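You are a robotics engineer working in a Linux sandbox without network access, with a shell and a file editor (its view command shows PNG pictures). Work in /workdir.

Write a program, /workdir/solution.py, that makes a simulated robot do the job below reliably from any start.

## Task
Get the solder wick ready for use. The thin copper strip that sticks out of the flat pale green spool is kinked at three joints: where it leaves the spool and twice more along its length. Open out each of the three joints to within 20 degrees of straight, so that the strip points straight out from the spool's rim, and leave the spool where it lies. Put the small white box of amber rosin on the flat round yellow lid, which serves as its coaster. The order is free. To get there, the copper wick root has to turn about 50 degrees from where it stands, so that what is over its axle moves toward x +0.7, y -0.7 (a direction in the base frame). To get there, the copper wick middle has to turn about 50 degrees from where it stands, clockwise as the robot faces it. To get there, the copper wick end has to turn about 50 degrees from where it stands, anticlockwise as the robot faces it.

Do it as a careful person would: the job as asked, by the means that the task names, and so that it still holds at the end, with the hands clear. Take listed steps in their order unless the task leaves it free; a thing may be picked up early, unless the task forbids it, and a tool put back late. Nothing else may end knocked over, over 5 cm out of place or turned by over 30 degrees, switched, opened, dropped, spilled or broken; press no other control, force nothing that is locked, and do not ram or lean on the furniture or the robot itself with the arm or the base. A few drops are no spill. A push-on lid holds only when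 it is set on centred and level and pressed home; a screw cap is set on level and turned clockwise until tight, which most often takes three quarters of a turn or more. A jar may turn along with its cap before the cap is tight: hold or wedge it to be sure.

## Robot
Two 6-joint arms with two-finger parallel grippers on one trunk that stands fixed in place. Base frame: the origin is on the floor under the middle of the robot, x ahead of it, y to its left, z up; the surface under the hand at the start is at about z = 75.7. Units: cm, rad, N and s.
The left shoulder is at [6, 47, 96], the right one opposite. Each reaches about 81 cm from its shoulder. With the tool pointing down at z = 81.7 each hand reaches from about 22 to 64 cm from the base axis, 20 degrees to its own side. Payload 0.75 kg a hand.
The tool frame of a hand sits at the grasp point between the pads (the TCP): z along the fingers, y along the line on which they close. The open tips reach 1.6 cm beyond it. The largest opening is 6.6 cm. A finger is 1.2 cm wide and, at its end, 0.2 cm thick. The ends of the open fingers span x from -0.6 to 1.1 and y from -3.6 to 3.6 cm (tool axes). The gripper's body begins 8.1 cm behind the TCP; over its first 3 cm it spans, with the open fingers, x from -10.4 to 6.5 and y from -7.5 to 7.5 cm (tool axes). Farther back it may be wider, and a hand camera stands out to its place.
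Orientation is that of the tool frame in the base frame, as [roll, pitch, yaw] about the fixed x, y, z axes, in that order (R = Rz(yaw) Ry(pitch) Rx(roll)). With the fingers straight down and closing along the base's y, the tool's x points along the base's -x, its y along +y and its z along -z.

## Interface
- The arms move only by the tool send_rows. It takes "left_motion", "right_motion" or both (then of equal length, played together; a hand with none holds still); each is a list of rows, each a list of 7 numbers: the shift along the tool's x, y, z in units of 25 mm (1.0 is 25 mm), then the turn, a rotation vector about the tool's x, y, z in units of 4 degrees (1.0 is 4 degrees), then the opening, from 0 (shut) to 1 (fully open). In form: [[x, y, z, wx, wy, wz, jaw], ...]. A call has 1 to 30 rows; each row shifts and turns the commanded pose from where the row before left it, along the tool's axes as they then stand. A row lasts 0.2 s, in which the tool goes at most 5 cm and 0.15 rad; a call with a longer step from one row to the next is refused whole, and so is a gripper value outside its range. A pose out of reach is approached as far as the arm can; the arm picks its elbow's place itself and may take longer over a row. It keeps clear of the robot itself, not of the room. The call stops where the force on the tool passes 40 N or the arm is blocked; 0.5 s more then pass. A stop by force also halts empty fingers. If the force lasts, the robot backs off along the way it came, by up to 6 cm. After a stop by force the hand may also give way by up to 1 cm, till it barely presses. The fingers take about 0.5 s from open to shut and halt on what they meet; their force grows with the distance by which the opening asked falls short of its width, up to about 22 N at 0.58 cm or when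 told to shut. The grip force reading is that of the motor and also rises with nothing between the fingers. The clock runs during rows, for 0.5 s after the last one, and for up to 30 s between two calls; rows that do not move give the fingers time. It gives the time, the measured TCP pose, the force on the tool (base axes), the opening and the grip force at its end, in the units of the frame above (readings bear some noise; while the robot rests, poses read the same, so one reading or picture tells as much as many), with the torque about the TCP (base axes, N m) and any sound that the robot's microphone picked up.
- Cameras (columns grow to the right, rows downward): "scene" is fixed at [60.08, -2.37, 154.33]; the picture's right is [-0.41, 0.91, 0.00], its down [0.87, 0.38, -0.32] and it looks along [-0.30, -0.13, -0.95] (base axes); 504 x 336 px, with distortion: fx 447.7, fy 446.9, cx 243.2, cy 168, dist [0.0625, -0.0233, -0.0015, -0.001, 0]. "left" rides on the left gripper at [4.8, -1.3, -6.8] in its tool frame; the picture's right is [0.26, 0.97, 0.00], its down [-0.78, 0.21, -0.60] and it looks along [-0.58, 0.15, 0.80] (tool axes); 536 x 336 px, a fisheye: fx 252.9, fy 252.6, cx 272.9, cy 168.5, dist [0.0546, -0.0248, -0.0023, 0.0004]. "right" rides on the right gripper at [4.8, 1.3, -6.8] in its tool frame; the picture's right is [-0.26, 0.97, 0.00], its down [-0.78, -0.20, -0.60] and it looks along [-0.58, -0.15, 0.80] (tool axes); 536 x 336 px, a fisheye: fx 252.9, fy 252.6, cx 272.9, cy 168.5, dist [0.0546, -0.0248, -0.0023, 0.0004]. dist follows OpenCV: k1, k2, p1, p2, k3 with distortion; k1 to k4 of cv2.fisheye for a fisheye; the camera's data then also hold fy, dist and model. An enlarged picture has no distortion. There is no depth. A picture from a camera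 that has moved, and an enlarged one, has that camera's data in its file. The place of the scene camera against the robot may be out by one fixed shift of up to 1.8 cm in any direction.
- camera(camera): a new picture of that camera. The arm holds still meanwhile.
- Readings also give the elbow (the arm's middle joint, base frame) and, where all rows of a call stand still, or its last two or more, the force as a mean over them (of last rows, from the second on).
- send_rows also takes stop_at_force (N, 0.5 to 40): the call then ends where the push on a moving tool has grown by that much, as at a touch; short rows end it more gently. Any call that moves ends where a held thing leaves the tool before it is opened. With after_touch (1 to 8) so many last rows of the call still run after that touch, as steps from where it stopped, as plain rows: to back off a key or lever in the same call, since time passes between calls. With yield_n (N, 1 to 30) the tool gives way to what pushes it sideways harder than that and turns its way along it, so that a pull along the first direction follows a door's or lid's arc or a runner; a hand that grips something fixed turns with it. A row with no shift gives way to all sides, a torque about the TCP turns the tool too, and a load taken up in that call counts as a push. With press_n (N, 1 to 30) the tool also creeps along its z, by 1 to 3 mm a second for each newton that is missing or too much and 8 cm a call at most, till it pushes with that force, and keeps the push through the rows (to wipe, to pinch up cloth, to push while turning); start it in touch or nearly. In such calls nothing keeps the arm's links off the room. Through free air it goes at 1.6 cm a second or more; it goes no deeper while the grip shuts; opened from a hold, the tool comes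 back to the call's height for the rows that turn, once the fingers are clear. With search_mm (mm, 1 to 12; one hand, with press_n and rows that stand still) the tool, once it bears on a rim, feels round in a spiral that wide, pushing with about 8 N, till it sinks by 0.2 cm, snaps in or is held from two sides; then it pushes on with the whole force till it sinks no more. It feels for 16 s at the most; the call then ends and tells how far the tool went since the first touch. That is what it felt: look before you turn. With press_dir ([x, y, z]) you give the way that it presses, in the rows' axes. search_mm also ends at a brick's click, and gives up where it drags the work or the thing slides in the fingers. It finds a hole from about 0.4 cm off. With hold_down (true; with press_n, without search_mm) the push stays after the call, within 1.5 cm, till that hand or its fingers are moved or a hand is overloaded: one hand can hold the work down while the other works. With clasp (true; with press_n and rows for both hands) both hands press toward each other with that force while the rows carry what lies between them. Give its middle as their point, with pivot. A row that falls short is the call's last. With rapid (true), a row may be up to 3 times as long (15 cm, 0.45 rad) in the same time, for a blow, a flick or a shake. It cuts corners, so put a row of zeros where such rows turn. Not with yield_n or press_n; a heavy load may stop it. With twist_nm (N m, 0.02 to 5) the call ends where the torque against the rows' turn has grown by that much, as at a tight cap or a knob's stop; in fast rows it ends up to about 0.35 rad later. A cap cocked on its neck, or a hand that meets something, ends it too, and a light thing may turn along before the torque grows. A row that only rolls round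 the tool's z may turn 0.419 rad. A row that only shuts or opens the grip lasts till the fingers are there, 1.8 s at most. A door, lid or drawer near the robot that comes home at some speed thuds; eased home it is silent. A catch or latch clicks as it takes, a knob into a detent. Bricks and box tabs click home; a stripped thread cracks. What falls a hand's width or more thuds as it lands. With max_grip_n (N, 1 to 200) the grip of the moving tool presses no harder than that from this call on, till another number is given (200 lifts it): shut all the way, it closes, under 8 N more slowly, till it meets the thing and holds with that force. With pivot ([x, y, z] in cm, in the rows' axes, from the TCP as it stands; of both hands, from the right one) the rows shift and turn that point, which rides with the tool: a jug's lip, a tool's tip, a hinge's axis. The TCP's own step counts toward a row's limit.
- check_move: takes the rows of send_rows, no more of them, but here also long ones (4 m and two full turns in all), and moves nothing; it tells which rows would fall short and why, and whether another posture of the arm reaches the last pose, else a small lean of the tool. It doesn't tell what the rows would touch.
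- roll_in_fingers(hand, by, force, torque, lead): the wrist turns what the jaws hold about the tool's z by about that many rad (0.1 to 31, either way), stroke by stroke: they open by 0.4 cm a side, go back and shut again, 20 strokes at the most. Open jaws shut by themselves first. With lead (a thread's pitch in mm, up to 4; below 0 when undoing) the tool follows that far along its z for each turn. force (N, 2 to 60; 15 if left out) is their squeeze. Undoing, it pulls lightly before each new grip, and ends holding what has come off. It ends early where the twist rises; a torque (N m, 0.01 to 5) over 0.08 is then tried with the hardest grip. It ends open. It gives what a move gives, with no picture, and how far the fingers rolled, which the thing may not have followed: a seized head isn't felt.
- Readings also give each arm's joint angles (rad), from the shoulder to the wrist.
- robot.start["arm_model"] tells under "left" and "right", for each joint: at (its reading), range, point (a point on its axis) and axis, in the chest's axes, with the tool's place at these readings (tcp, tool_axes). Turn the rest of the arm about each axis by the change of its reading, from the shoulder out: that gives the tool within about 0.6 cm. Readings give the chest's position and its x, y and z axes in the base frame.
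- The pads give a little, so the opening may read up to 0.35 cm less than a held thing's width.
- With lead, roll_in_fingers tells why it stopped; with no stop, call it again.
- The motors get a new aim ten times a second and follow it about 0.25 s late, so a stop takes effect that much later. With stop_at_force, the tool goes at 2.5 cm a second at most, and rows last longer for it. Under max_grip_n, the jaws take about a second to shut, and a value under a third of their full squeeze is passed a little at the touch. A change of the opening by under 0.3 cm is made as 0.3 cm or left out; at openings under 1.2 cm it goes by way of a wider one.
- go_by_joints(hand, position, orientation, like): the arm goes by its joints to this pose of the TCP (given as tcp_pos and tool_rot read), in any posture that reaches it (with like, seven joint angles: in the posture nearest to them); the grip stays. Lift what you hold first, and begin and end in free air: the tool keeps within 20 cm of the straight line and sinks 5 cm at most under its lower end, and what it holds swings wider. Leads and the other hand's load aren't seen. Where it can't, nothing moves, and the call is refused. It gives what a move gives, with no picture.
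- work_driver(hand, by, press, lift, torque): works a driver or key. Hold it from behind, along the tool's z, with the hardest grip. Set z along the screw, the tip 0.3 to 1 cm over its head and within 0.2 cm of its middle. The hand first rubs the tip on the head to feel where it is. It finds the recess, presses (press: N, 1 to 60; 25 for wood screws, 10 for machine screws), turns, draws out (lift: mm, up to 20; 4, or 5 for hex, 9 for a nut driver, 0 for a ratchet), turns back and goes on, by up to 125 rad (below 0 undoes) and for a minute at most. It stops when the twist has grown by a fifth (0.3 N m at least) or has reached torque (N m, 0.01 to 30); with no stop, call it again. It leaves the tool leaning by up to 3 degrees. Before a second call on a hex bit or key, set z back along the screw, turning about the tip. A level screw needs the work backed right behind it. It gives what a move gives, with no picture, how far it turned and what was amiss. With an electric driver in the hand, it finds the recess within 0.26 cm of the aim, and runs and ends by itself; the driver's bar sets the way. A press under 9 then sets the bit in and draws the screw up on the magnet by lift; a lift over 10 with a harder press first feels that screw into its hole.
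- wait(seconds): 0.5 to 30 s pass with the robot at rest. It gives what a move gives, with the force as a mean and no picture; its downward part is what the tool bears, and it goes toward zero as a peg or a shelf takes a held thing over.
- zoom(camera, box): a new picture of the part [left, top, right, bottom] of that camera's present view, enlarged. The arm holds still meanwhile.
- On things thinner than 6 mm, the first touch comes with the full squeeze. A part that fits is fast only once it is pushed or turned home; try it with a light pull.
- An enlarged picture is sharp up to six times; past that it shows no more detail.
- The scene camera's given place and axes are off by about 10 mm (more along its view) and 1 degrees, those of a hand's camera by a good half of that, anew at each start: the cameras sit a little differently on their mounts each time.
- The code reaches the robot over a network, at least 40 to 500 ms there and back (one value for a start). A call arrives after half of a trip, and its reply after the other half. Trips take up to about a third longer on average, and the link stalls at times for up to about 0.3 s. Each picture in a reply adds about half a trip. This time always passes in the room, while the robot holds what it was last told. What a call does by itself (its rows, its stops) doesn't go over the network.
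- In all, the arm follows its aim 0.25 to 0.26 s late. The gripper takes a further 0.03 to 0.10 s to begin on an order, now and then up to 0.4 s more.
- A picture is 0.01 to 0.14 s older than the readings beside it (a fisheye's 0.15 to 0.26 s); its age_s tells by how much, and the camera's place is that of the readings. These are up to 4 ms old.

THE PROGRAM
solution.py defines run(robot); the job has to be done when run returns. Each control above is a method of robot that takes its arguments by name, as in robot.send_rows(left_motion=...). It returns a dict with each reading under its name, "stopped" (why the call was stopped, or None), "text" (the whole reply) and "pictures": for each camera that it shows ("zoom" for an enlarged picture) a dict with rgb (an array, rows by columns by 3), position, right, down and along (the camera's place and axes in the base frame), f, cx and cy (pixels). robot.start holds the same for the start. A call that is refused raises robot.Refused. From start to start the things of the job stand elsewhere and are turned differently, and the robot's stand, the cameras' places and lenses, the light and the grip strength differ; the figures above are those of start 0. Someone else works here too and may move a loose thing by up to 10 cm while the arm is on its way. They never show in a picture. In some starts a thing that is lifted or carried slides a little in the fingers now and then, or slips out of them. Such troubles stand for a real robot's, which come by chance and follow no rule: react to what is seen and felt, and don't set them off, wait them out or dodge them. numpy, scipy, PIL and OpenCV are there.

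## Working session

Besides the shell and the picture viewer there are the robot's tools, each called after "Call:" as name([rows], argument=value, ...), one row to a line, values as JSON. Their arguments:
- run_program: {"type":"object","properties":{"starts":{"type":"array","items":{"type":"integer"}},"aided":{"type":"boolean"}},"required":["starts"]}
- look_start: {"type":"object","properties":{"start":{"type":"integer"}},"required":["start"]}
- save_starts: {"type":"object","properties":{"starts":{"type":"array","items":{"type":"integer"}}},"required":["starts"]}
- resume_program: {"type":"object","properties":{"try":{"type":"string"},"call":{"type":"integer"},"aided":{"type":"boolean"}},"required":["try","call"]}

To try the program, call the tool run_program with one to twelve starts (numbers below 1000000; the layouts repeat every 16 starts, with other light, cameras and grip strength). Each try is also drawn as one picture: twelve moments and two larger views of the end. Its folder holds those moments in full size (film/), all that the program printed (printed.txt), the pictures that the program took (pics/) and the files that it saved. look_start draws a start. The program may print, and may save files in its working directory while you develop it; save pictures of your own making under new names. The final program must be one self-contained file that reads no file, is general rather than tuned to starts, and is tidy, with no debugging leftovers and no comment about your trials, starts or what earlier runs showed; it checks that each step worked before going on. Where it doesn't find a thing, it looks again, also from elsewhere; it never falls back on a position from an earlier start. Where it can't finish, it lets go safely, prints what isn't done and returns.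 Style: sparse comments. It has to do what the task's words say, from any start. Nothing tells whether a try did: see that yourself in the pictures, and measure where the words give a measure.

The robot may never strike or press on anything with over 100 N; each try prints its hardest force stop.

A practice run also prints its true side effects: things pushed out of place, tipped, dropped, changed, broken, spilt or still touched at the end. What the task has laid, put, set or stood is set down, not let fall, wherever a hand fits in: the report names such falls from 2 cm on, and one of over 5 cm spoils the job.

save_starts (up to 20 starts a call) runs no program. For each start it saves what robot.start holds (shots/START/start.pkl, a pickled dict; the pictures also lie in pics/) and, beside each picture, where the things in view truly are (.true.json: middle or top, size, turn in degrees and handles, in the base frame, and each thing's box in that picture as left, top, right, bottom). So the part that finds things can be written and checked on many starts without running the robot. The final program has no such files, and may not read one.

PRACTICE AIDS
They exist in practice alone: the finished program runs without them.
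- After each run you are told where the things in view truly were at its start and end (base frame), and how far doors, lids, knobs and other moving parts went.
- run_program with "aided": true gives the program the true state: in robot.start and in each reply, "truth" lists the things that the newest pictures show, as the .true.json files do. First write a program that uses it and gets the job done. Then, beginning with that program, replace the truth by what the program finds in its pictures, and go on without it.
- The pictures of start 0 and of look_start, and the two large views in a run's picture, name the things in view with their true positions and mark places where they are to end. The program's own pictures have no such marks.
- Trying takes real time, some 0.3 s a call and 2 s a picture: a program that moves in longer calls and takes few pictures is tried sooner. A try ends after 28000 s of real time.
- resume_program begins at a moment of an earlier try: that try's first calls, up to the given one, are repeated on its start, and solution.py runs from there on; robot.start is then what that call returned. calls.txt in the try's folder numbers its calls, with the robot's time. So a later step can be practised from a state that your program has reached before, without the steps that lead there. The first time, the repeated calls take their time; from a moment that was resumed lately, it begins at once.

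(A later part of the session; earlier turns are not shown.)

Call:
run_program(starts=[134,135,136,141,143,144])

```text
start 134: the program ran to its end; ended at 224 s after 165 calls; force stops 0; side effects: none; picture: runs/024_start134/film.png
truly, at the start (base frame, cm): rosin box middle [49.6, -9.1, 76.1], turned -59.0 degrees; flux tub lid middle [54.0, 4.2, 75.4], turned -90.0 degrees; microscope head middle [36.2, -45.0, 104.8], slid to -0.0 (shut -2.0, open 2.0); zoom knob middle [32.2, -47.3, 99.7], turned to 0.0 degrees (shut 0.0, open 270.0); flux paste tub middle [40.6, -31.9, 77.8], turned -145.0 degrees; dust blower middle [36.8, -39.7, 78.8]; solder wick spool middle [42.0, -6.0, 75.4], turned -90.0 degrees; microscope cord middle [58.3, -36.9, 85.1]; battery cell pack middle [53.0, -34.3, 78.2], turned -90.0 degrees; heat tape roll middle [51.9, -34.5, 77.0], turned -90.0 degrees; speakers drawer middle [68.3, 10.5, 86.1], slid to 0.0 (shut 0.0, open 9.5); motors drawer middle [68.3, 3.8, 86.1], slid to 0.0 (shut 0.0, open 9.5); grey chip middle [39.6, -49.2, 76.1], turned -94.0 degrees; cameras drawer middle [68.3, 17.2, 86.1], slid to 0.0 (shut 0.0, open 9.5); ports drawer middle [68.3, -2.9, 86.1], slid to 0.0 (shut 0.0, open 9.5); green chip middle [40.8, -50.6, 76.1], turned -94.0 degrees
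truly, at the end (base frame, cm): rosin box middle [54.2, 4.0, 77.0], turned 41.0 degrees; flux tub lid middle [54.0, 4.1, 75.4], turned -90.0 degrees; microscope head middle [36.2, -45.0, 104.8], slid to -0.0 (shut -2.0, open 2.0); flux paste tub middle [40.6, -31.9, 77.8], turned -145.0 degrees; dust blower middle [36.8, -39.7, 78.8]; ring light switch middle [42.9, -41.2, 102.3], turned to 44.0 degrees (shut 0.0, open 44.0); solder wick spool middle [41.6, -6.5, 75.4], turned -93.0 degrees
truly, parts that move: microscope head slides from -20 (shut) to 20 (open) mm: -0 at the start, -0 to -0 on the way, -0 at the end; zoom knob turns from 0 (shut) to 270 (open) degrees: 0 at the start, 0 to 0 on the way, 0 at the end; speakers drawer slides from 0 (shut) to 95 (open) mm: 0 at the start, 0 to 0 on the way, 0 at the end; motors drawer slides from 0 (shut) to 95 (open) mm: 0 at the start, 0 to 0 on the way, 0 at the end; cameras drawer slides from 0 (shut) to 95 (open) mm: 0 at the start, 0 to 0 on the way, 0 at the end; ports drawer slides from 0 (shut) to 95 (open) mm: 0 at the start, 0 to 0 on the way, 0 at the end; copper wick root turns from -60 (shut) to 60 (open) degrees: 49.9 at the start, -9.8 to 49.9 on the way, -6.8 at the end; copper wick middle turns from -60 (shut) to 60 (open) degrees: -50 at the start, -53 to 10.4 on the way, 4 at the end
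[165] The strip is straight and the box stands on the lid.

start 135: the program ran to its end; ended at 218 s after 192 calls; force stops 0; side effects: none; picture: runs/024_start135/film.png
truly, at the start (base frame, cm): rosin box middle [53.2, -21.9, 76.1], turned 33.0 degrees; flux tub lid middle [50.9, 0.0, 75.4], turned -90.0 degrees; ring light switch middle [42.9, -41.2, 102.3], turned to 44.0 degrees (shut 0.0, open 44.0); microscope head middle [36.2, -45.0, 104.8], slid to -0.0 (shut -2.0, open 2.0); zoom knob middle [32.2, -47.3, 99.7], turned to 0.0 degrees (shut 0.0, open 270.0); flux paste tub middle [41.5, -30.7, 77.8], turned -74.0 degrees; dust blower middle [36.8, -39.7, 78.8]; battery cell pack middle [53.0, -34.3, 78.2], turned -90.0 degrees; solder wick spool middle [42.0, -6.0, 75.4], turned -90.0 degrees; heat tape roll middle [51.9, -34.5, 77.0], turned -90.0 degrees; microscope cord middle [58.3, -36.9, 85.1]; cameras drawer middle [65.2, 13.0, 86.1], slid to 0.0 (shut 0.0, open 9.5); speakers drawer middle [65.2, 6.3, 86.1], slid to 0.0 (shut 0.0, open 9.5); grey chip middle [39.6, -49.2, 76.1], turned -94.0 degrees; motors drawer middle [65.2, -0.4, 86.1], slid to 0.0 (shut 0.0, open 9.5); chips drawer middle [65.2, 13.0, 81.4], slid to 0.0 (shut 0.0, open 9.5)
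truly, at the end (base frame, cm): rosin box middle [51.1, 0.1, 77.0], turned 102.0 degrees; flux tub lid middle [50.9, 0.1, 75.4], turned -89.0 degrees; microscope head middle [36.2, -45.0, 104.8], slid to -0.0 (shut -2.0, open 2.0); dust blower middle [36.8, -39.7, 78.8]; flux paste tub middle [41.5, -30.7, 77.8], turned -74.0 degrees; solder wick spool middle [42.1, -6.6, 75.4], turned -91.0 degrees
truly, parts that move: ring light switch turns from 0 (shut) to 44 (open) degrees: 44 at the start, 44 to 44 on the way, 44 at the end; microscope head slides from -20 (shut) to 20 (open) mm: -0 at the start, -0 to -0 on the way, -0 at the end; zoom knob turns from 0 (shut) to 270 (open) degrees: 0 at the start, 0 to 0 on the way, 0 at the end; cameras drawer slides from 0 (shut) to 95 (open) mm: 0 at the start, 0 to 0 on the way, 0 at the end; speakers drawer slides from 0 (shut) to 95 (open) mm: 0 at the start, 0 to 0 on the way, 0 at the end; motors drawer slides from 0 (shut) to 95 (open) mm: 0 at the start, 0 to 0 on the way, 0 at the end; chips drawer slides from 0 (shut) to 95 (open) mm: 0 at the start, 0 to 0 on the way, 0 at the end; ports drawer slides from 0 (shut) to 95 (open) mm: 0 at the start, 0 to 0 on the way, 0 at the end
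[192] The strip is straight and the box stands on the lid.

start 136: the program ran to its end; ended at 226 s after 150 calls; force stops 0; side effects: none; picture: runs/024_start136/film.png
truly, at the start (base frame, cm): copper wick middle middle [44.4, -14.2, 76.5], turned to -50.0 degrees (shut -60.0, open 60.0); rosin box middle [56.8, -9.5, 76.1], turned 110.0 degrees; flux tub lid middle [54.0, -1.1, 75.4], turned -90.0 degrees; microscope head middle [36.2, -50.0, 104.8], slid to -0.0 (shut -2.0, open 2.0); flux paste tub middle [41.3, -35.0, 77.8], turned -57.0 degrees; microscope cord middle [58.3, -41.9, 85.1]; battery cell pack middle [53.0, -39.3, 78.2], turned -90.0 degrees; dust blower middle [36.8, -44.7, 78.8]; heat tape roll middle [51.9, -39.5, 77.0], turned -90.0 degrees; focus knob middle [46.1, -57.6, 96.5], turned to -0.2 degrees (shut -300.0, open 300.0); solder wick spool middle [42.0, -11.0, 75.4], turned -90.0 degrees; grey chip middle [39.6, -54.2, 76.1], turned -94.0 degrees; green chip middle [40.8, -55.6, 76.1], turned -94.0 degrees; paste jar lid middle [43.5, -58.1, 76.4], turned -90.0 degrees; solder paste jar middle [36.6, -58.0, 77.5], turned 10.0 degrees; glue tube middle [47.2, -61.5, 77.2], turned 174.0 degrees
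truly, at the end (base frame, cm): rosin box middle [54.2, -1.2, 77.0], turned 122.0 degrees; flux tub lid middle [54.1, -1.1, 75.4], turned -90.0 degrees; solder wick spool middle [42.2, -11.2, 75.4], turned -87.0 degrees; flux paste tub middle [41.3, -35.0, 77.8], turned -57.0 degrees; microscope head middle [36.2, -50.0, 104.8], slid to -0.0 (shut -2.0, open 2.0); dust blower middle [36.8, -44.7, 78.8]; ring light switch middle [42.9, -46.2, 102.3], turned to 44.0 degrees (shut 0.0, open 44.0)
truly, parts that move: copper wick middle turns from -60 (shut) to 60 (open) degrees: -50 at the start, -53.2 to 12.4 on the way, 8 at the end; microscope head slides from -20 (shut) to 20 (open) mm: -0 at the start, -0 to -0 on the way, -0 at the end; focus knob turns from -300 (shut) to 300 (open) degrees: -0.2 at the start, -0.2 to -0.2 on the way, -0.2 at the end; speakers drawer slides from 0 (shut) to 95 (open) mm: 0 at the start, 0 to 0 on the way, 0 at the end; motors drawer slides from 0 (shut) to 95 (open) mm: 0 at the start, 0 to 0 on the way, 0 at the end; cameras drawer slides from 0 (shut) to 95 (open) mm: 0 at the start, 0 to 0 on the way, 0 at the end; shields drawer slides from 0 (shut) to 95 (open) mm: 0 at the start, 0 to 0 on the way, 0 at the end; trays drawer slides from 0 (shut) to 95 (open) mm: 0 at the start, 0 to 0 on the way, 0 at the end
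[150] The strip is straight and the box stands on the lid.

start 141: the program ran to its end; ended at 219 s after 175 calls; force stops 0; side effects: none; picture: runs/024_start141/film.png
truly, at the start (base frame, cm): copper wick end middle [50.3, -5.2, 77.2], turned to 50.0 degrees (shut -60.0, open 60.0); rosin box middle [57.0, -14.3, 76.1], turned -171.0 degrees; flux tub lid middle [56.0, 5.0, 75.4], turned -90.0 degrees; ring light switch middle [47.9, -36.2, 102.3], turned to 44.0 degrees (shut 0.0, open 44.0); microscope head middle [41.2, -40.0, 104.8], slid to -0.0 (shut -2.0, open 2.0); zoom knob middle [37.2, -42.3, 99.7], turned to 0.0 degrees (shut 0.0, open 270.0); flux paste tub middle [41.4, -25.8, 77.8], turned 23.0 degrees; ring light thumbscrew middle [38.8, -44.3, 97.1], turned to -0.0 degrees (shut 0.0, open 360.0); solder wick spool middle [47.0, -1.0, 75.4], turned -90.0 degrees; dust blower middle [41.8, -34.7, 78.8]; battery cell pack middle [58.0, -29.4, 78.2], turned -90.0 degrees; heat tape roll middle [56.9, -29.5, 77.0], turned -90.0 degrees; focus knob middle [51.1, -47.6, 96.5], turned to -0.2 degrees (shut -300.0, open 300.0); speakers drawer middle [70.3, 11.3, 86.1], slid to 0.0 (shut 0.0, open 9.5); cameras drawer middle [70.3, 18.0, 86.1], slid to 0.0 (shut 0.0, open 9.5); motors drawer middle [70.3, 4.6, 86.1], slid to 0.0 (shut 0.0, open 9.5)
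truly, at the end (base frame, cm): copper wick middle middle [50.2, -4.6, 75.1], turned to 6.2 degrees (shut -60.0, open 60.0); copper wick end middle [51.3, -5.8, 75.1], turned to 5.2 degrees (shut -60.0, open 60.0); rosin box middle [55.8, 4.7, 77.0], turned -138.0 degrees; flux tub lid middle [56.0, 4.9, 75.4], turned -90.0 degrees; flux paste tub middle [41.4, -25.8, 77.8], turned 23.0 degrees; microscope head middle [41.2, -40.0, 104.8], slid to -0.0 (shut -2.0, open 2.0); dust blower middle [41.8, -34.7, 78.8]
truly, parts that move: copper wick end turns from -60 (shut) to 60 (open) degrees: 50 at the start, 5.2 to 50 on the way, 5.2 at the end; ring light switch turns from 0 (shut) to 44 (open) degrees: 44 at the start, 44 to 44 on the way, 44 at the end; microscope head slides from -20 (shut) to 20 (open) mm: -0 at the start, -0 to -0 on the way, -0 at the end; zoom knob turns from 0 (shut) to 270 (open) degrees: 0 at the start, 0 to 0 on the way, 0 at the end; ring light thumbscrew turns from 0 (shut) to 360 (open) degrees: -0 at the start, -0 to -0 on the way, -0 at the end; focus knob turns from -300 (shut) to 300 (open) degrees: -0.2 at the start, -0.2 to -0.2 on the way, -0.2 at the end; speakers drawer slides from 0 (shut) to 95 (open) mm: 0 at the start, 0 to 0 on the way, 0 at the end; cameras drawer slides from 0 (shut) to 95 (open) mm: 0 at the start, 0 to 0 on the way, 0 at the end
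[175] The strip is straight and the box stands on the lid.

start 143: the program ran to its end; ended at 174 s after 144 calls; force stops 0; side effects: none; picture: runs/024_start143/film.png
truly, at the start (base frame, cm): rosin box middle [52.6, 7.8, 76.1], turned -156.0 degrees; flux tub lid middle [49.7, 15.0, 75.4], turned -90.0 degrees; solder wick spool middle [42.0, 9.0, 75.4], turned -90.0 degrees; flux paste tub middle [37.8, -15.3, 77.8], turned -9.0 degrees; microscope head middle [36.2, -30.0, 104.8], slid to -0.0 (shut -2.0, open 2.0); dust blower middle [36.8, -24.6, 78.8]; speakers drawer middle [64.0, 21.3, 86.1], slid to 0.0 (shut 0.0, open 9.5); motors drawer middle [64.0, 14.6, 86.1], slid to 0.0 (shut 0.0, open 9.5); cameras drawer middle [64.0, 28.0, 86.1], slid to 0.0 (shut 0.0, open 9.5); shields drawer middle [64.0, 21.3, 81.4], slid to 0.0 (shut 0.0, open 9.5); ports drawer middle [64.0, 7.9, 86.1], slid to 0.0 (shut 0.0, open 9.5); trays drawer middle [64.0, 14.6, 81.4], slid to 0.0 (shut 0.0, open 9.5); parts cabinet middle [64.8, 18.0, 82.2], turned -90.0 degrees; chips drawer middle [64.0, 28.0, 81.4], slid to 0.0 (shut 0.0, open 9.5); keys drawer middle [64.0, 7.9, 81.4], slid to 0.0 (shut 0.0, open 9.5); tips drawer middle [64.0, 21.3, 76.7], slid to 0.0 (shut 0.0, open 9.5)
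truly, at the end (base frame, cm): rosin box middle [49.9, 15.1, 77.0], turned -178.0 degrees; flux tub lid middle [49.8, 15.0, 75.4], turned -90.0 degrees; zoom knob middle [32.2, -32.3, 99.7], turned to 0.0 degrees (shut 0.0, open 270.0); microscope head middle [36.2, -30.0, 104.8], slid to -0.0 (shut -2.0, open 2.0); ring light switch middle [43.0, -26.1, 102.3], turned to 44.0 degrees (shut 0.0, open 44.0); dust blower middle [36.8, -24.6, 78.8]; flux paste tub middle [37.8, -15.3, 77.8], turned -9.0 degrees; soldering iron middle [27.1, -44.5, 76.4], turned 180.0 degrees; solder paste jar middle [36.6, -38.0, 77.5], turned 10.0 degrees; solder wick spool middle [42.0, 8.9, 75.4], turned -90.0 degrees; grey chip middle [39.6, -34.2, 76.1], turned -94.0 degrees; green chip middle [40.8, -35.6, 76.1], turned -94.0 degrees; phone main board middle [34.5, -48.8, 77.3], turned -64.0 degrees; paste jar lid middle [43.5, -38.1, 76.4], turned -90.0 degrees; board holder middle [36.0, -47.7, 76.9], turned -64.0 degrees; holder jaw middle [37.1, -47.1, 77.1], slid to -0.01 (shut -0.3, open 0.8)
truly, parts that move: microscope head slides from -20 (shut) to 20 (open) mm: -0 at the start, -0 to -0 on the way, -0 at the end; speakers drawer slides from 0 (shut) to 95 (open) mm: 0 at the start, 0 to 0 on the way, 0 at the end; motors drawer slides from 0 (shut) to 95 (open) mm: 0 at the start, 0 to 0 on the way, 0 at the end; cameras drawer slides from 0 (shut) to 95 (open) mm: 0 at the start, 0 to 0 on the way, 0 at the end; shields drawer slides from 0 (shut) to 95 (open) mm: 0 at the start, 0 to 0 on the way, 0 at the end; ports drawer slides from 0 (shut) to 95 (open) mm: 0 at the start, 0 to 0 on the way, 0 at the end; trays drawer slides from 0 (shut) to 95 (open) mm: 0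 at the start, 0 to 0 on the way, 0 at the end; chips drawer slides from 0 (shut) to 95 (open) mm: 0 at the start, 0 to 0 on the way, 0 at the end
[144] The strip is straight and the box stands on the lid.

start 144: the program ran to its end; ended at 348 s after 233 calls; force stops 1, the hardest at 40 N; side effects: drawer keys was changed; picture: runs/024_start144/film.png
truly, at the start (base frame, cm): rosin box middle [59.2, -17.9, 76.1], turned 27.0 degrees; flux tub lid middle [54.0, -0.6, 75.4], turned -90.0 degrees; microscope head middle [36.2, -50.0, 104.8], slid to -0.0 (shut -2.0, open 2.0); zoom knob middle [32.2, -52.3, 99.7], turned to 0.0 degrees (shut 0.0, open 270.0); flux paste tub middle [42.0, -37.5, 77.8], turned 105.0 degrees; dust blower middle [36.8, -44.7, 78.8]; solder wick spool middle [42.0, -11.0, 75.4], turned -90.0 degrees; microscope cord middle [58.3, -41.9, 85.1]; battery cell pack middle [53.0, -39.3, 78.2], turned -90.0 degrees; heat tape roll middle [51.9, -39.5, 77.0], turned -90.0 degrees; grey chip middle [39.6, -54.2, 76.1], turned -94.0 degrees; motors drawer middle [68.3, -1.0, 86.1], slid to 0.0 (shut 0.0, open 9.5); speakers drawer middle [68.3, 5.7, 86.1], slid to 0.0 (shut 0.0, open 9.5); green chip middle [40.8, -55.6, 76.1], turned -94.0 degrees; ports drawer middle [68.3, -7.7, 86.1], slid to 0.0 (shut 0.0, open 9.5); solder paste jar middle [36.6, -58.0, 77.5], turned 10.0 degrees
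truly, at the end (base frame, cm): rosin box middle [53.8, -0.5, 77.0], turned 26.0 degrees; flux tub lid middle [54.1, -0.7, 75.4], turned -90.0 degrees; solder wick spool middle [42.0, -11.1, 75.4], turned -88.0 degrees; microscope head middle [36.2, -50.0, 104.4], slid to -0.36 (shut -2.0, open 2.0); dust blower middle [36.8, -44.7, 78.8]; flux paste tub middle [42.0, -37.5, 77.8], turned 105.0 degrees; ring light switch middle [42.9, -46.2, 101.9], turned to 44.0 degrees (shut 0.0, open 44.0)
truly, parts that move: microscope head slides from -20 (shut) to 20 (open) mm: -0 at the start, -3.6 to -0 on the way, -3.6 at the end; zoom knob turns from 0 (shut) to 270 (open) degrees: 0 at the start, 0 to 0 on the way, 0 at the end; motors drawer slides from 0 (shut) to 95 (open) mm: 0 at the start, 0 to 0 on the way, 0 at the end; speakers drawer slides from 0 (shut) to 95 (open) mm: 0 at the start, 0 to 0 on the way, 0 at the end; ports drawer slides from 0 (shut) to 95 (open) mm: 0 at the start, 0 to 0 on the way, 0 at the end; copper wick root turns from -60 (shut) to 60 (open) degrees: 49.9 at the start, -9.9 to 49.9 on the way, -9.2 at the end; copper wick middle turns from -60 (shut) to 60 (open) degrees: -50 at the start, -51.6 to 11.5 on the way, 8.8 at the end; copper wick end turns from -60 (shut) to 60 (open) degrees: 50 at the start, 0.3 to 50 on the way, 0.3 at the end
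[125] Looking again: the right camera lost the box
[152] Looking again: the right hand fell short: stopped in row 2 (right hand): the force on the tool passed its limit at 40 N (the readings are from after the stop); the commanded pose is now the measured one
[161] Looking again: the right hand fell short: stopped in row 24 (right hand): the arm was blocked (upper arm on something outside); the commanded pose is now the measured one
[233] The strip is straight and the box stands on the lid.
```

```bash
cd /workdir; ls; ls runs | tail -20; cat runs/024_start144/printed.txt | head -50; wc -l dev/p*.py
```

```text
__pycache__
dev
pics
runs
shots
solution.py
start0
022_start121
022_start122
022_start123
022_start124
022_start125
022_start126
023_start127
023_start128
023_start129
023_start130
023_start131
023_start132
023_start133
023_start134
024_start134
024_start135
024_start136
024_start141
024_start143
024_start144
[125] Looking again: the right camera lost the box
[152] Looking again: the right hand fell short: stopped in row 2 (right hand): the force on the tool passed its limit at 40 N (the readings are from after the stop); the commanded pose is now the measured one
[161] Looking again: the right hand fell short: stopped in row 24 (right hand): the arm was blocked (upper arm on something outside); the commanded pose is now the measured one
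[233] The strip is straight and the box stands on the lid.
  232 dev/p1.py
   48 dev/p2.py
  202 dev/p3.py
  176 dev/p3_old.py
  273 dev/p4.py
  246 dev/p4_old.py
  160 dev/p5.py
  248 dev/p6.py
 1585 total
```

```bash
cd /workdir/dev; cat p1.py p2.py
```

```text
"""Presses the solder wick's strip flat and stands the rosin box on the yellow lid.

Lengths are in cm and angles in degrees, in the base frame, unless said otherwise.
"""
import itertools

import cv2
import numpy as np
from scipy.spatial.transform import Rotation

BENCH = 75.0
UP = np.array([0.0, 0.0, 1.0])

SPOOL_RADIUS, SPOOL_HEIGHT = 2.25, 0.8
LABEL_RADII = (1.235, 0.68)
STRIP_ROOT = np.array([2.13, -0.56, 0.29])
STRIP_LENGTHS, STRIP_SWERVES = np.array([1.6, 1.6, 1.8]), (3.0, -6.0, -6.0)
LID_RADIUS, LID_HEIGHT = 3.52, 0.9
BOX_SIZE = np.array([4.8, 2.0, 2.2])
WINDOW = (-0.03, 2.3, 0.9)


class Trouble(Exception):
    """A step did not work out; the job goes on from a fresh look."""


def turn(axis, angle):
    return Rotation.from_euler(axis, angle, degrees=True).as_matrix()


def heading(angle):
    return np.array([np.cos(np.radians(angle)), np.sin(np.radians(angle)), 0.0])


def bearing(vectors):
    return np.degrees(np.arctan2(vectors[..., 1], vectors[..., 0]))


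def unit(vectors):
    return vectors / (np.linalg.norm(vectors, axis=-1, keepdims=True) + 1e-9)


def angle_between(a, b):
    return np.degrees(np.arccos(np.clip(np.sum(a * b, -1), -1, 1)))


def excess(value, limit):
    return np.maximum(value - limit, 0)


def wrap(angle, period=360.0):
    return (angle + period / 2) % period - period / 2


def apart(a, b):
    return float(np.hypot(a[0] - b[0], a[1] - b[1]))


def ring(radius, count, height=0.0):
    a = np.linspace(0, 2 * np.pi, count, endpoint=False)
    return np.column_stack([radius * np.cos(a), radius * np.sin(a), np.full(count, height)])


def grid(*axes):
    return np.array(list(itertools.product(*axes)), float)


# ---------------------------------------------------------------- pictures

class View:
    """A picture with its camera's geometry and its colours taken against the white bench."""

    def __init__(self, picture, shift=0.0, pivot=None):
        self.rgb = np.asarray(picture["rgb"])
        self.pivot = pivot
        self.hidden = np.zeros(self.rgb.shape[:2], np.uint8)
        self.at = np.asarray(picture["position"], float) + shift
        self.axes = np.array([picture[k] for k in ("right", "down", "along")], float)
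        self.focal = np.array([picture["f"], picture.get("fy", picture["f"])], float)
        self.middle = np.array([picture["cx"], picture["cy"]], float)
        self.model = picture.get("model")
        self.dist = np.asarray(picture.get("dist", ()), float)
        smooth = cv2.GaussianBlur(self.rgb.astype(np.float32), (0, 0), 0.8) + 4
        flat = smooth[::3, ::3].reshape(-1, 3)
        pale = flat[flat.min(1) > 0.62 * flat.max(1)]
        pale = pale[pale.sum(1) >= np.percentile(pale.sum(1), 60)] if len(pale) else flat
        self.colour = (smooth / np.median(pale, axis=0)).astype(np.float32)

    def pixels(self, points):
        c = (np.asarray(points, float) - self.at) @ self.axes.T
        depth = np.maximum(c[..., 2], 1e-3)
        x, y = c[..., 0] / depth, c[..., 1] / depth
        k, r2 = self.dist, x * x + y * y
        if self.model == "fisheye":
            r = np.sqrt(r2) + 1e-9
            t = np.arctan(r)
            s = t * (1 + k[0] * t**2 + k[1] * t**4 + k[2] * t**6 + k[3] * t**8) / r
            x, y = x * s, y * s
        elif len(k):
            r2 = np.minimum(r2, 1.5)
            s = 1 + k[0] * r2 + k[1] * r2**2 + k[4] * r2**3
            x, y = (x * s + 2 * k[2] * x * y + k[3] * (r2 + 2 * x * x),
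                    y * s + 2 * k[3] * x * y + k[2] * (r2 + 2 * y * y))
        return np.stack([x, y], -1) * self.focal + self.middle

    def shows(self, points):
        uv = self.pixels(points)
        return np.all((uv >= 1) & (uv <= np.array(self.rgb.shape[1::-1]) - 2), axis=-1)

    def scale(self, point):
        """Pixels per cm at that point."""
        return self.focal[0] / max((point - self.at) @ self.axes[2], 1.0)

    def frame(self, centre, radius):
        """The part of the picture to enlarge, to see what lies within the radius of that point."""
        size = np.array(self.rgb.shape[1::-1])
        half = self.focal[0] * np.arctan(radius / np.linalg.norm(centre - self.at))
        half = np.minimum(half, size / 2)
        middle = np.clip(self.pixels(centre), half, size - half)
        return [int(v) for v in (*(middle - half), *(middle + half))]

    def hide(self, points):
        """Leaves out of all fits what lies behind the hull of these points."""
        hull = cv2.convexHull(np.clip(self.pixels(points), -9000, 9000).astype(np.int32))
        cv2.fillConvexPoly(self.hidden, hull, 1)


class Chart:
    """A view redrawn to scale on a level plane; rows run along x, columns along y."""

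    def __init__(self, view, centre, half, cell):
        self.cell = cell
        self.corner = np.asarray(centre, float) - [*np.broadcast_to(half, 2), 0]
        size = np.round(2 * np.broadcast_to(half, 2) / cell).astype(int) + 1
        self.points = self.place(np.moveaxis(np.indices(size), 0, -1))
        self.seen = view.shows(self.points)
        self.colour = sample(view.colour, view.pixels(self.points), 0.01)

    def place(self, index):
        index = np.asarray(index, float)
        return self.corner + self.cell * np.concatenate([index, 0 * index[..., :1]], -1)

    def read(self, image, points):
        return sample(image, ((points - self.corner) / self.cell)[..., 1::-1])

    def disc(self, radius):
        n = 2 * max(1, round(radius / self.cell)) + 1
        return cv2.getStructuringElement(cv2.MORPH_ELLIPSE, (n, n))

    def morph(self, mask, operation, radius):
        return cv2.morphologyEx(mask.astype(np.uint8), operation, self.disc(radius)) > 0

    def blobs(self, mask, least, most):
        """Middle, area and mask of each patch whose area (cm²) lies between the limits."""
        count, labels, stats, middles = cv2.connectedComponentsWithStats(mask.astype(np.uint8))
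        areas = stats[:, cv2.CC_STAT_AREA] * self.cell**2
        return [(self.place(middles[i][::-1]), areas[i], labels == i)
                for i in range(1, count) if least <= areas[i] <= most]


def sample(image, uv, outside=None):
    """The image's values at these (column, row) places between its pixels."""
    flat = np.asarray(uv, np.float32).reshape(-1, 2)
    block = np.resize(flat, (len(flat) // 1024 + 1, 1024, 2))
    border = cv2.BORDER_REPLICATE if outside is None else cv2.BORDER_CONSTANT
    values = cv2.remap(np.asarray(image, np.float32), block, None, cv2.INTER_LINEAR,
                       borderMode=border, borderValue=(outside or 0,) * 3)
    return values.reshape(-1, *image.shape[2:])[:len(flat)].reshape(*uv.shape[:-1], *image.shape[2:])


def tints(colour):
    """How red and how blue a colour is against its green, and how light it is."""
    r, g, b = np.moveaxis(np.maximum(colour, 1e-3), -1, 0)
    return np.log(r / g), np.log(b / g), np.maximum(np.maximum(r, g), b)


def is_green(colour):
    red, blue, light = tints(colour)
    return (red < -0.12) & (blue < 0.1 - 0.1 * red) & (blue > 0.75 * red) & (light > 0.35)


def is_yellow(colour):
    red, blue, light = tints(colour)
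    return (blue < -0.27) & (red > -0.1) & (red < -0.42 * blue) & (light > 0.35)


def is_amber(colour, depth):
    red, blue, light = tints(colour)
    return (red > 0.3 * depth) & (blue < 0.16 - 0.56 * depth) & (light > 0.25)


def is_blue(colour):
    red, blue, _ = tints(colour)
    return (red < -0.6) & (blue > 0.12)


def is_bench(colour):
    red, blue, light = tints(colour)
    return (np.abs(red) < 0.12) & (np.abs(blue) < 0.16) & (light > 0.45)


def filled(mask):
    outlines, _ = cv2.findContours(mask.astype(np.uint8), cv2.RETR_EXTERNAL, cv2.CHAIN_APPROX_NONE)
    return cv2.drawContours(np.zeros(mask.shape, np.uint8), outlines, -1, 1, -1) > 0


def spot_things(view):
    """Rough places of the spool, the lid and the box's amber window, or None for each not seen."""
    chart = Chart(view, (47, 0, BENCH + 1), (25, 42), 0.15)
    colour = chart.colour
    bench, blue = is_bench(colour), is_blue(colour)

    def best(candidates, radius, area):
        scored = []
        for middle, size, flaw in candidates:
            round_it = middle + ring(radius, 24)
            flaw += abs(np.log(size / area)) + 3 * chart.read(blue, round_it).mean()
            flaw += 1 - chart.read(bench, round_it).mean()
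            scored.append((flaw, middle))
        flaw, middle = min(scored, key=lambda s: s[0], default=(np.inf, None))
        return middle if flaw < 1.3 else None

    green = is_green(colour)
    spools = [(middle, size, 3 * abs(green[mask].mean() - 0.78)) for middle, size, mask
              in chart.blobs(filled(chart.morph(green, cv2.MORPH_CLOSE, 0.3)), 8, 30)]
    yellow = chart.morph(is_yellow(colour), cv2.MORPH_OPEN, 0.45)
    lids = [(middle, size, 5 * colour[chart.morph(mask, cv2.MORPH_ERODE, 0.6)][:, 2].std())
            for middle, size, mask in chart.blobs(yellow, 18, 75)]
    # Glare can pale the rosin to a light pink.
    windows = [(middle, size, 0.6 * (1 - depth)) for depth in (1, 0.25) for middle, size, _
               in chart.blobs(chart.morph(is_amber(colour, depth), cv2.MORPH_OPEN, 0.45), 1.3, 10)]
    return {"spool": best(spools, 3.2, 16), "lid": best(lids, 4.8, 40), "box": best(windows, 2.4, 3.8)}


# ---------------------------------------------------------------- fixtures

CABINET_HEIGHT, HANDLE_LENGTH = 14.5, 1.2
MAT_DEPTH, MAT_HEIGHT, CLUTTER_HEIGHT = 28.6, 1.1, 7.0
# Head, nearer eyepiece and boom of the microscope: rods (end, end, radius) from the mat's near corner.
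MICROSCOPE = (((7.1, -19.1, 19), (7.1, -19.1, 33), 5.3), ((-3.7, -15.7, 42), (5.1, -15.7, 34), 2.0),
              ((7.1, -19.1, 28), (32, -19.1, 28), 5.0))


def find_cabinet(chart, things):
    """Footprint of the drawer cabinet behind the lid, and of what is out of sight beside it."""
    x, y = chart.points[..., 0], chart.points[..., 1]
    red, blue, light = tints(chart.colour)
    lid = things["lid"].at
    seen = chart.morph(chart.seen, cv2.MORPH_ERODE, 0.5)
    zone = seen & (x > lid[0] + LID_RADIUS) & (np.abs(y - lid[1]) < 22)
    zone &= ~chart.morph(is_blue(chart.colour), cv2.MORPH_DILATE, 2.5)
    for thing in things.values():
        zone &= np.hypot(x - thing.at[0], y - thing.at[1]) > 4.3
    slate = zone & (blue > 0.14) & (red < -0.08)
    seams = zone & (light < 0.88 * cv2.morphologyEx(light, cv2.MORPH_CLOSE, chart.disc(0.6)))
    body = chart.morph(chart.morph(slate | seams, cv2.MORPH_CLOSE, 2.2), cv2.MORPH_OPEN, 0.5)
    worth = 5 * slate + (np.abs(y - lid[1]) < 10)
    body = max((mask for _, _, mask in chart.blobs(body, 3, np.inf)), key=lambda m: worth[m].sum(), default=None)
    if body is None or worth[body].sum() < 50:
        return x > max(lid[0] + 2 * LID_RADIUS, x[seen & (np.abs(y - lid[1]) < 1)].max(initial=0) - HANDLE_LENGTH)
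    front = np.percentile(x[body], 0.3)
    face = (x > front) & (x < front + 2)
    taken = (body & (x < front + 4)).any(0) | (face & ~seen).any(0)
    return (x > front - HANDLE_LENGTH) & taken


def find_mat(chart, things):
    """The near left corner of the blue mat; where it is not seen, it may begin at the picture's edge."""
    spool = things["spool"].at
    blue = chart.points[chart.morph(is_blue(chart.colour), cv2.MORPH_OPEN, 0.5)]
    if len(blue) < 60:
        abreast = chart.seen & (np.abs(chart.points[..., 0] - spool[0]) < 8)
        return np.array([spool[0] - MAT_DEPTH / 2, chart.points[abreast, 1].min(), BENCH])
    edge = np.percentile(blue[:, 1], 99.7)
    near, far = np.percentile(blue[blue[:, 1] > edge - 2.5, 0], (0.3, 99.7))
    cut_off = chart.read(~is_bench(chart.colour) | ~chart.seen,
                         np.array([(near - 3, edge - 1, 0), (far + 3, edge - 1, 0)])) > 0.5
    if cut_off[0]:
        near = (near + far - MAT_DEPTH) / 2 if cut_off[1] else far - MAT_DEPTH
    return np.array([near, edge, BENCH])
```

```bash
cd /workdir/dev; cat p3.py
```

```text
# ---------------------------------------------------------------- things
# A thing is measured by laying a model of its edges over the picture. A state of the model is
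# [x, y, z, yaw, tilt about x, tilt about y]; the tilts take up the error of a hand's readings.

ANY_YAW = 90.0


class Thing:
    """Where a thing stands: the middle of its underside, its heading and the strip's kinks."""

    def __init__(self, at, yaw=0.0, kinks=(0.0, 0.0, 0.0), clarity=1.0):
        self.at, self.yaw = np.array(at, float), yaw
        self.kinks, self.clarity = np.array(kinks, float), clarity

    def place(self, points):
        return self.at + np.asarray(points, float) @ turn("z", self.yaw).T


def strip_joints(kinks):
    """The strip's three joints and its end, in the spool's axes."""
    kinks = np.asarray(kinks, float)
    joints, axes = [STRIP_ROOT + 0 * kinks], np.eye(3)
    for length, swerve, kink in zip(STRIP_LENGTHS, STRIP_SWERVES, kinks.T):
        axes = axes @ turn("ZY", np.stack(np.broadcast_arrays(swerve, -kink), -1))
        joints.append(joints[-1] + length * axes[..., 0])
    return np.stack(joints, -2)


def along_strip(kinks, lengths):
    joints, marks = strip_joints(kinks), np.cumsum([0, *STRIP_LENGTHS])
    return np.stack([np.interp(lengths, marks, joints[:, k]) for k in range(3)], -1)


def pieces(corners, count):
    """The lines between successive corners, each cut into pieces: (..., piece, its two ends, 3)."""
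    a, b = corners[..., :-1, None, None, :], corners[..., 1:, None, None, :]
    parts = (np.arange(count)[:, None, None] + np.array([[0], [1]])) / count
    return (a + (b - a) * parts).reshape(*corners.shape[:-2], -1, 2, 3)


def circle(radius, height, count=48):
    points = ring(radius * (1 + (np.pi / count)**2 / 3), count, height)
    return pieces(np.vstack([points, points[:1]]), 1)


def search(score, guess, spread, widths, size=150):
    """The best state within three spreads of the guess, by evolution under an ever sharper score."""
    random = np.random.default_rng(0)

    def loss(steps, width):
        return 0.004 * np.sum(steps**2, 1) - score(guess + steps * spread, width)

    steps = random.normal(size=(20 * size, len(guess))).clip(-3, 3) * (spread > 0)
    steps = steps[np.argsort(loss(steps, widths[0]))[:size]]
    for width in np.geomspace(*widths, 100):
        leader = steps[random.integers(size // 3, size=size)]
        a, b = steps[random.integers(size, size=(2, size))]
        trials = np.clip(steps + random.uniform(0.1, 0.9, (size, 1)) * (leader - steps + a - b), -3, 3)
        old, new = loss(steps, width), loss(trials, width)
        steps = np.where((new < old)[:, None], trials, steps)[np.argsort(np.minimum(old, new))]
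    return guess + steps[0] * spread


class Match:
    """Reads an image along the edges of a model, for many states at once."""

    def __init__(self, view, image, guess):
        self.view, self.guess, self.scale = view, guess, view.scale(guess.at)
        self.image = np.array(image, np.float32)
        self.image[view.hidden > 0] = np.nan

    @staticmethod
    def axes(states):
        return turn("zxy", states[:, 3:6])

    def camera(self, states):
        """Where the camera is, in the model's axes."""
        return np.einsum("nij,ni->nj", self.axes(states), self.view.at - states[:, :3])

    def pixels(self, states, points):
        points = points.reshape(len(points), -1, 3) @ self.axes(states).transpose(0, 2, 1)
        return self.view.pixels(states[:, None, :3] + points)

    def read(self, states, points):
        return sample(self.image, self.pixels(states, points[None]), np.nan)

    def beside(self, states, edges, *offsets):
        """The image's mean along each edge, at each of these distances to its left."""
        ends = self.pixels(states, edges if edges.ndim == 4 else edges[None])
        a, run = ends[:, ::2], ends[:, 1::2] - ends[:, ::2]
        points = a + run * np.array([1 / 6, 1 / 2, 5 / 6])[:, None, None, None]
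        left = unit(run)[..., ::-1] * (self.scale, -self.scale)
        return [sample(self.image, points + offset * left, np.nan).mean(0) for offset in offsets]

    def step(self, states, edges, width):
        width = max(width, 1.2 / self.scale)
        left, right = self.beside(states, edges, width, -width)
        return np.nan_to_num(left - right)

    def fit(self, score, doubt, yaw_doubt, blur):
        """The best state near the guess; a yaw that is not known is sought quarter by quarter."""
        loose = self.view.pivot is not None
        spread = np.array([doubt, doubt, min(doubt, 0.7) * loose, min(yaw_doubt, 20), 3.5 * loose, 3.5 * loose])
        yaws = (0, 90, 180, 270) if yaw_doubt == ANY_YAW else (self.guess.yaw,)
        states = np.array([search(score, np.array([*self.guess.at, yaw, 0, 0]), spread, (blur, 0.035))
                           for yaw in yaws])
        return states[[np.argmax(score(states, 0.05))]]

    def thing(self, state, *strip):
        """The thing as it stands against the fingertips once the bench is taken as level."""
        at = state[:3]
        if self.view.pivot is not None:
            at = self.view.pivot + (at - self.view.pivot) @ turn("xy", state[4:6])
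        return Thing(at, wrap(state[3]), *strip)


def measure_lid(view, guess, doubt, _):
    match = Match(view, np.clip(tints(view.colour)[1] / -0.5, 0, 1), guess)
    foot, top = circle(LID_RADIUS, 0.05), circle(LID_RADIUS - 0.05, LID_HEIGHT - 0.03)

    def outline(states):
        near = match.camera(states) @ foot.mean(1).T > LID_RADIUS**2
        return np.where(near[..., None, None], foot, top)

    best = match.fit(lambda states, width: match.step(states, outline(states), width).mean(1), doubt, 0, 0.5)
    steps = np.subtract(*match.beside(best, outline(best), 0.2, -0.2))
    steps = steps[np.isfinite(steps)]
    return match.thing(best[0]) if len(steps) > 8 and np.mean(steps > 0.25) > 0.65 else None


def measure_box(view, guess, doubt, yaw_doubt):
    match = Match(view, np.log(view.colour), guess)
    half = BOX_SIZE / 2
    edges, faces = [], []
    for axis, first, second in itertools.product(range(3), (-1, 1), (-1, 1)):
        normals = np.roll(np.eye(3), -axis, 0)[1:] * [[first], [second]]
        ends = (normals.sum(0) + np.outer((-1, 1), np.eye(3)[axis]) + UP) * half
        count = round(BOX_SIZE[axis] / 0.7)
        edges.append(pieces(ends, count))
        faces += [normals] * count
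    edges, faces = np.vstack(edges), np.array(faces)
    near, far, side = WINDOW
    rim = np.array([(near, -side), (far, -side), (far, side), (near, side), (near, -side)])
    rim = pieces(np.column_stack([rim, np.full(5, BOX_SIZE[2])]), 3)
    window = grid((0.4, 1.15, 1.9), (-0.5, 0, 0.5), [BOX_SIZE[2]])
    cover = grid((-0.2, -1.1, -1.9), (-0.6, 0, 0.6), [BOX_SIZE[2]])

    def amber(states):
        inside = match.read(states, window)
        return np.nan_to_num(np.clip((inside[..., 0] - inside[..., 1]) / 0.5, 0, 1)).mean(1)

    def score(states, width):
        facing = np.einsum("efk,nk->nef", faces, match.camera(states) - half * UP) > np.abs(faces) @ half
        strength = np.linalg.norm(match.step(states, edges, width), axis=-1)
        outline = np.average(strength / (strength + 0.1 + 0.4 * width), 1, facing.any(-1))
        recess = -match.step(states, rim, width)[..., 2]
        recess = np.maximum(recess, -0.4 * recess)  # glare can make the rosin lighter than its rim
        white = np.nan_to_num(np.clip(1 - 2 * np.ptp(match.read(states, cover), axis=-1), 0, 1)).mean(1)
        return outline + 0.5 * (recess / (recess + 0.25)).mean(1) + 0.2 * (amber(states) + white)

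    best = match.fit(score, doubt, yaw_doubt, 0.2)
    return match.thing(best[0]) if score(best, 0.06) > 1.15 and amber(best) > 0.15 else None


def measure_spool(view, guess, doubt, yaw_doubt):
    red, blue, _ = tints(view.colour)
    label = Match(view, np.clip(red / -0.3, 0, 1), guess)
    outer, inner = (circle(radius, SPOOL_HEIGHT) for radius in LABEL_RADII)
    rims = np.vstack([outer[:, ::-1], inner[::2]])
    best = label.fit(lambda states, width: label.step(states, rims, width).mean(1), doubt, 0, 0.27)
    if label.step(best, rims, 0.06).mean() < 0.3:
        return None
    copper = Match(view, np.clip((red - 0.3 * blue) / 0.6, 0, 1), guess)

    def score(states, width):
        """For states that also hold the slopes of the strip's three pieces."""
        joints = strip_joints(np.diff(states[:, 6:], prepend=0))
        beyond = joints[:, 3:] + (joints[:, 3:] - joints[:, 2:3]) * [[0.05], [0.3]]
        edges = np.concatenate([pieces(joints, 4), beyond[:, None]], 1)
        offsets = (-0.14 - width, -width / 2, width / 2, 0.14 + width)
        out_right, right, left, out_left = copper.beside(states, edges, *offsets)
        ridge = np.nan_to_num((left + right) / 2 - np.maximum(out_left, out_right))
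        return ridge[:, :-1].mean(1) - 0.15 * ridge[:, -1].clip(0) - 0.5 * excess(0, joints[..., 2]).sum(1)

    spread = np.array([0, 0, 0, yaw_doubt, 0, 0, 30, 30, 30])
    state = search(score, np.array([*best[0], 25, 10, 25]), spread, (0.16, 0.1))
    return label.thing(state, np.diff(state[6:], prepend=0), score(state[None], 0.08)[0])


# For each thing: how it is measured, and the middle and radius of what has to be in the picture.
MODELS = {"spool": (measure_spool, (2.3, -0.3, 0.5), 6.3), "lid": (measure_lid, (0, 0, 0.5), 5.0),
          "box": (measure_box, (0, 0, 1.0), 4.2)}


def sight(look, name, guess, doubt, yaw_doubt):
    """Measures the thing in an enlarged picture of its surroundings; None where it is not there."""
    measure, middle, radius = MODELS[name]
    if yaw_doubt == ANY_YAW:
        middle, radius = (0, 0, middle[2]), radius + middle[0]
    return measure(look(guess.place(middle), radius + doubt), guess, doubt, yaw_doubt)
```

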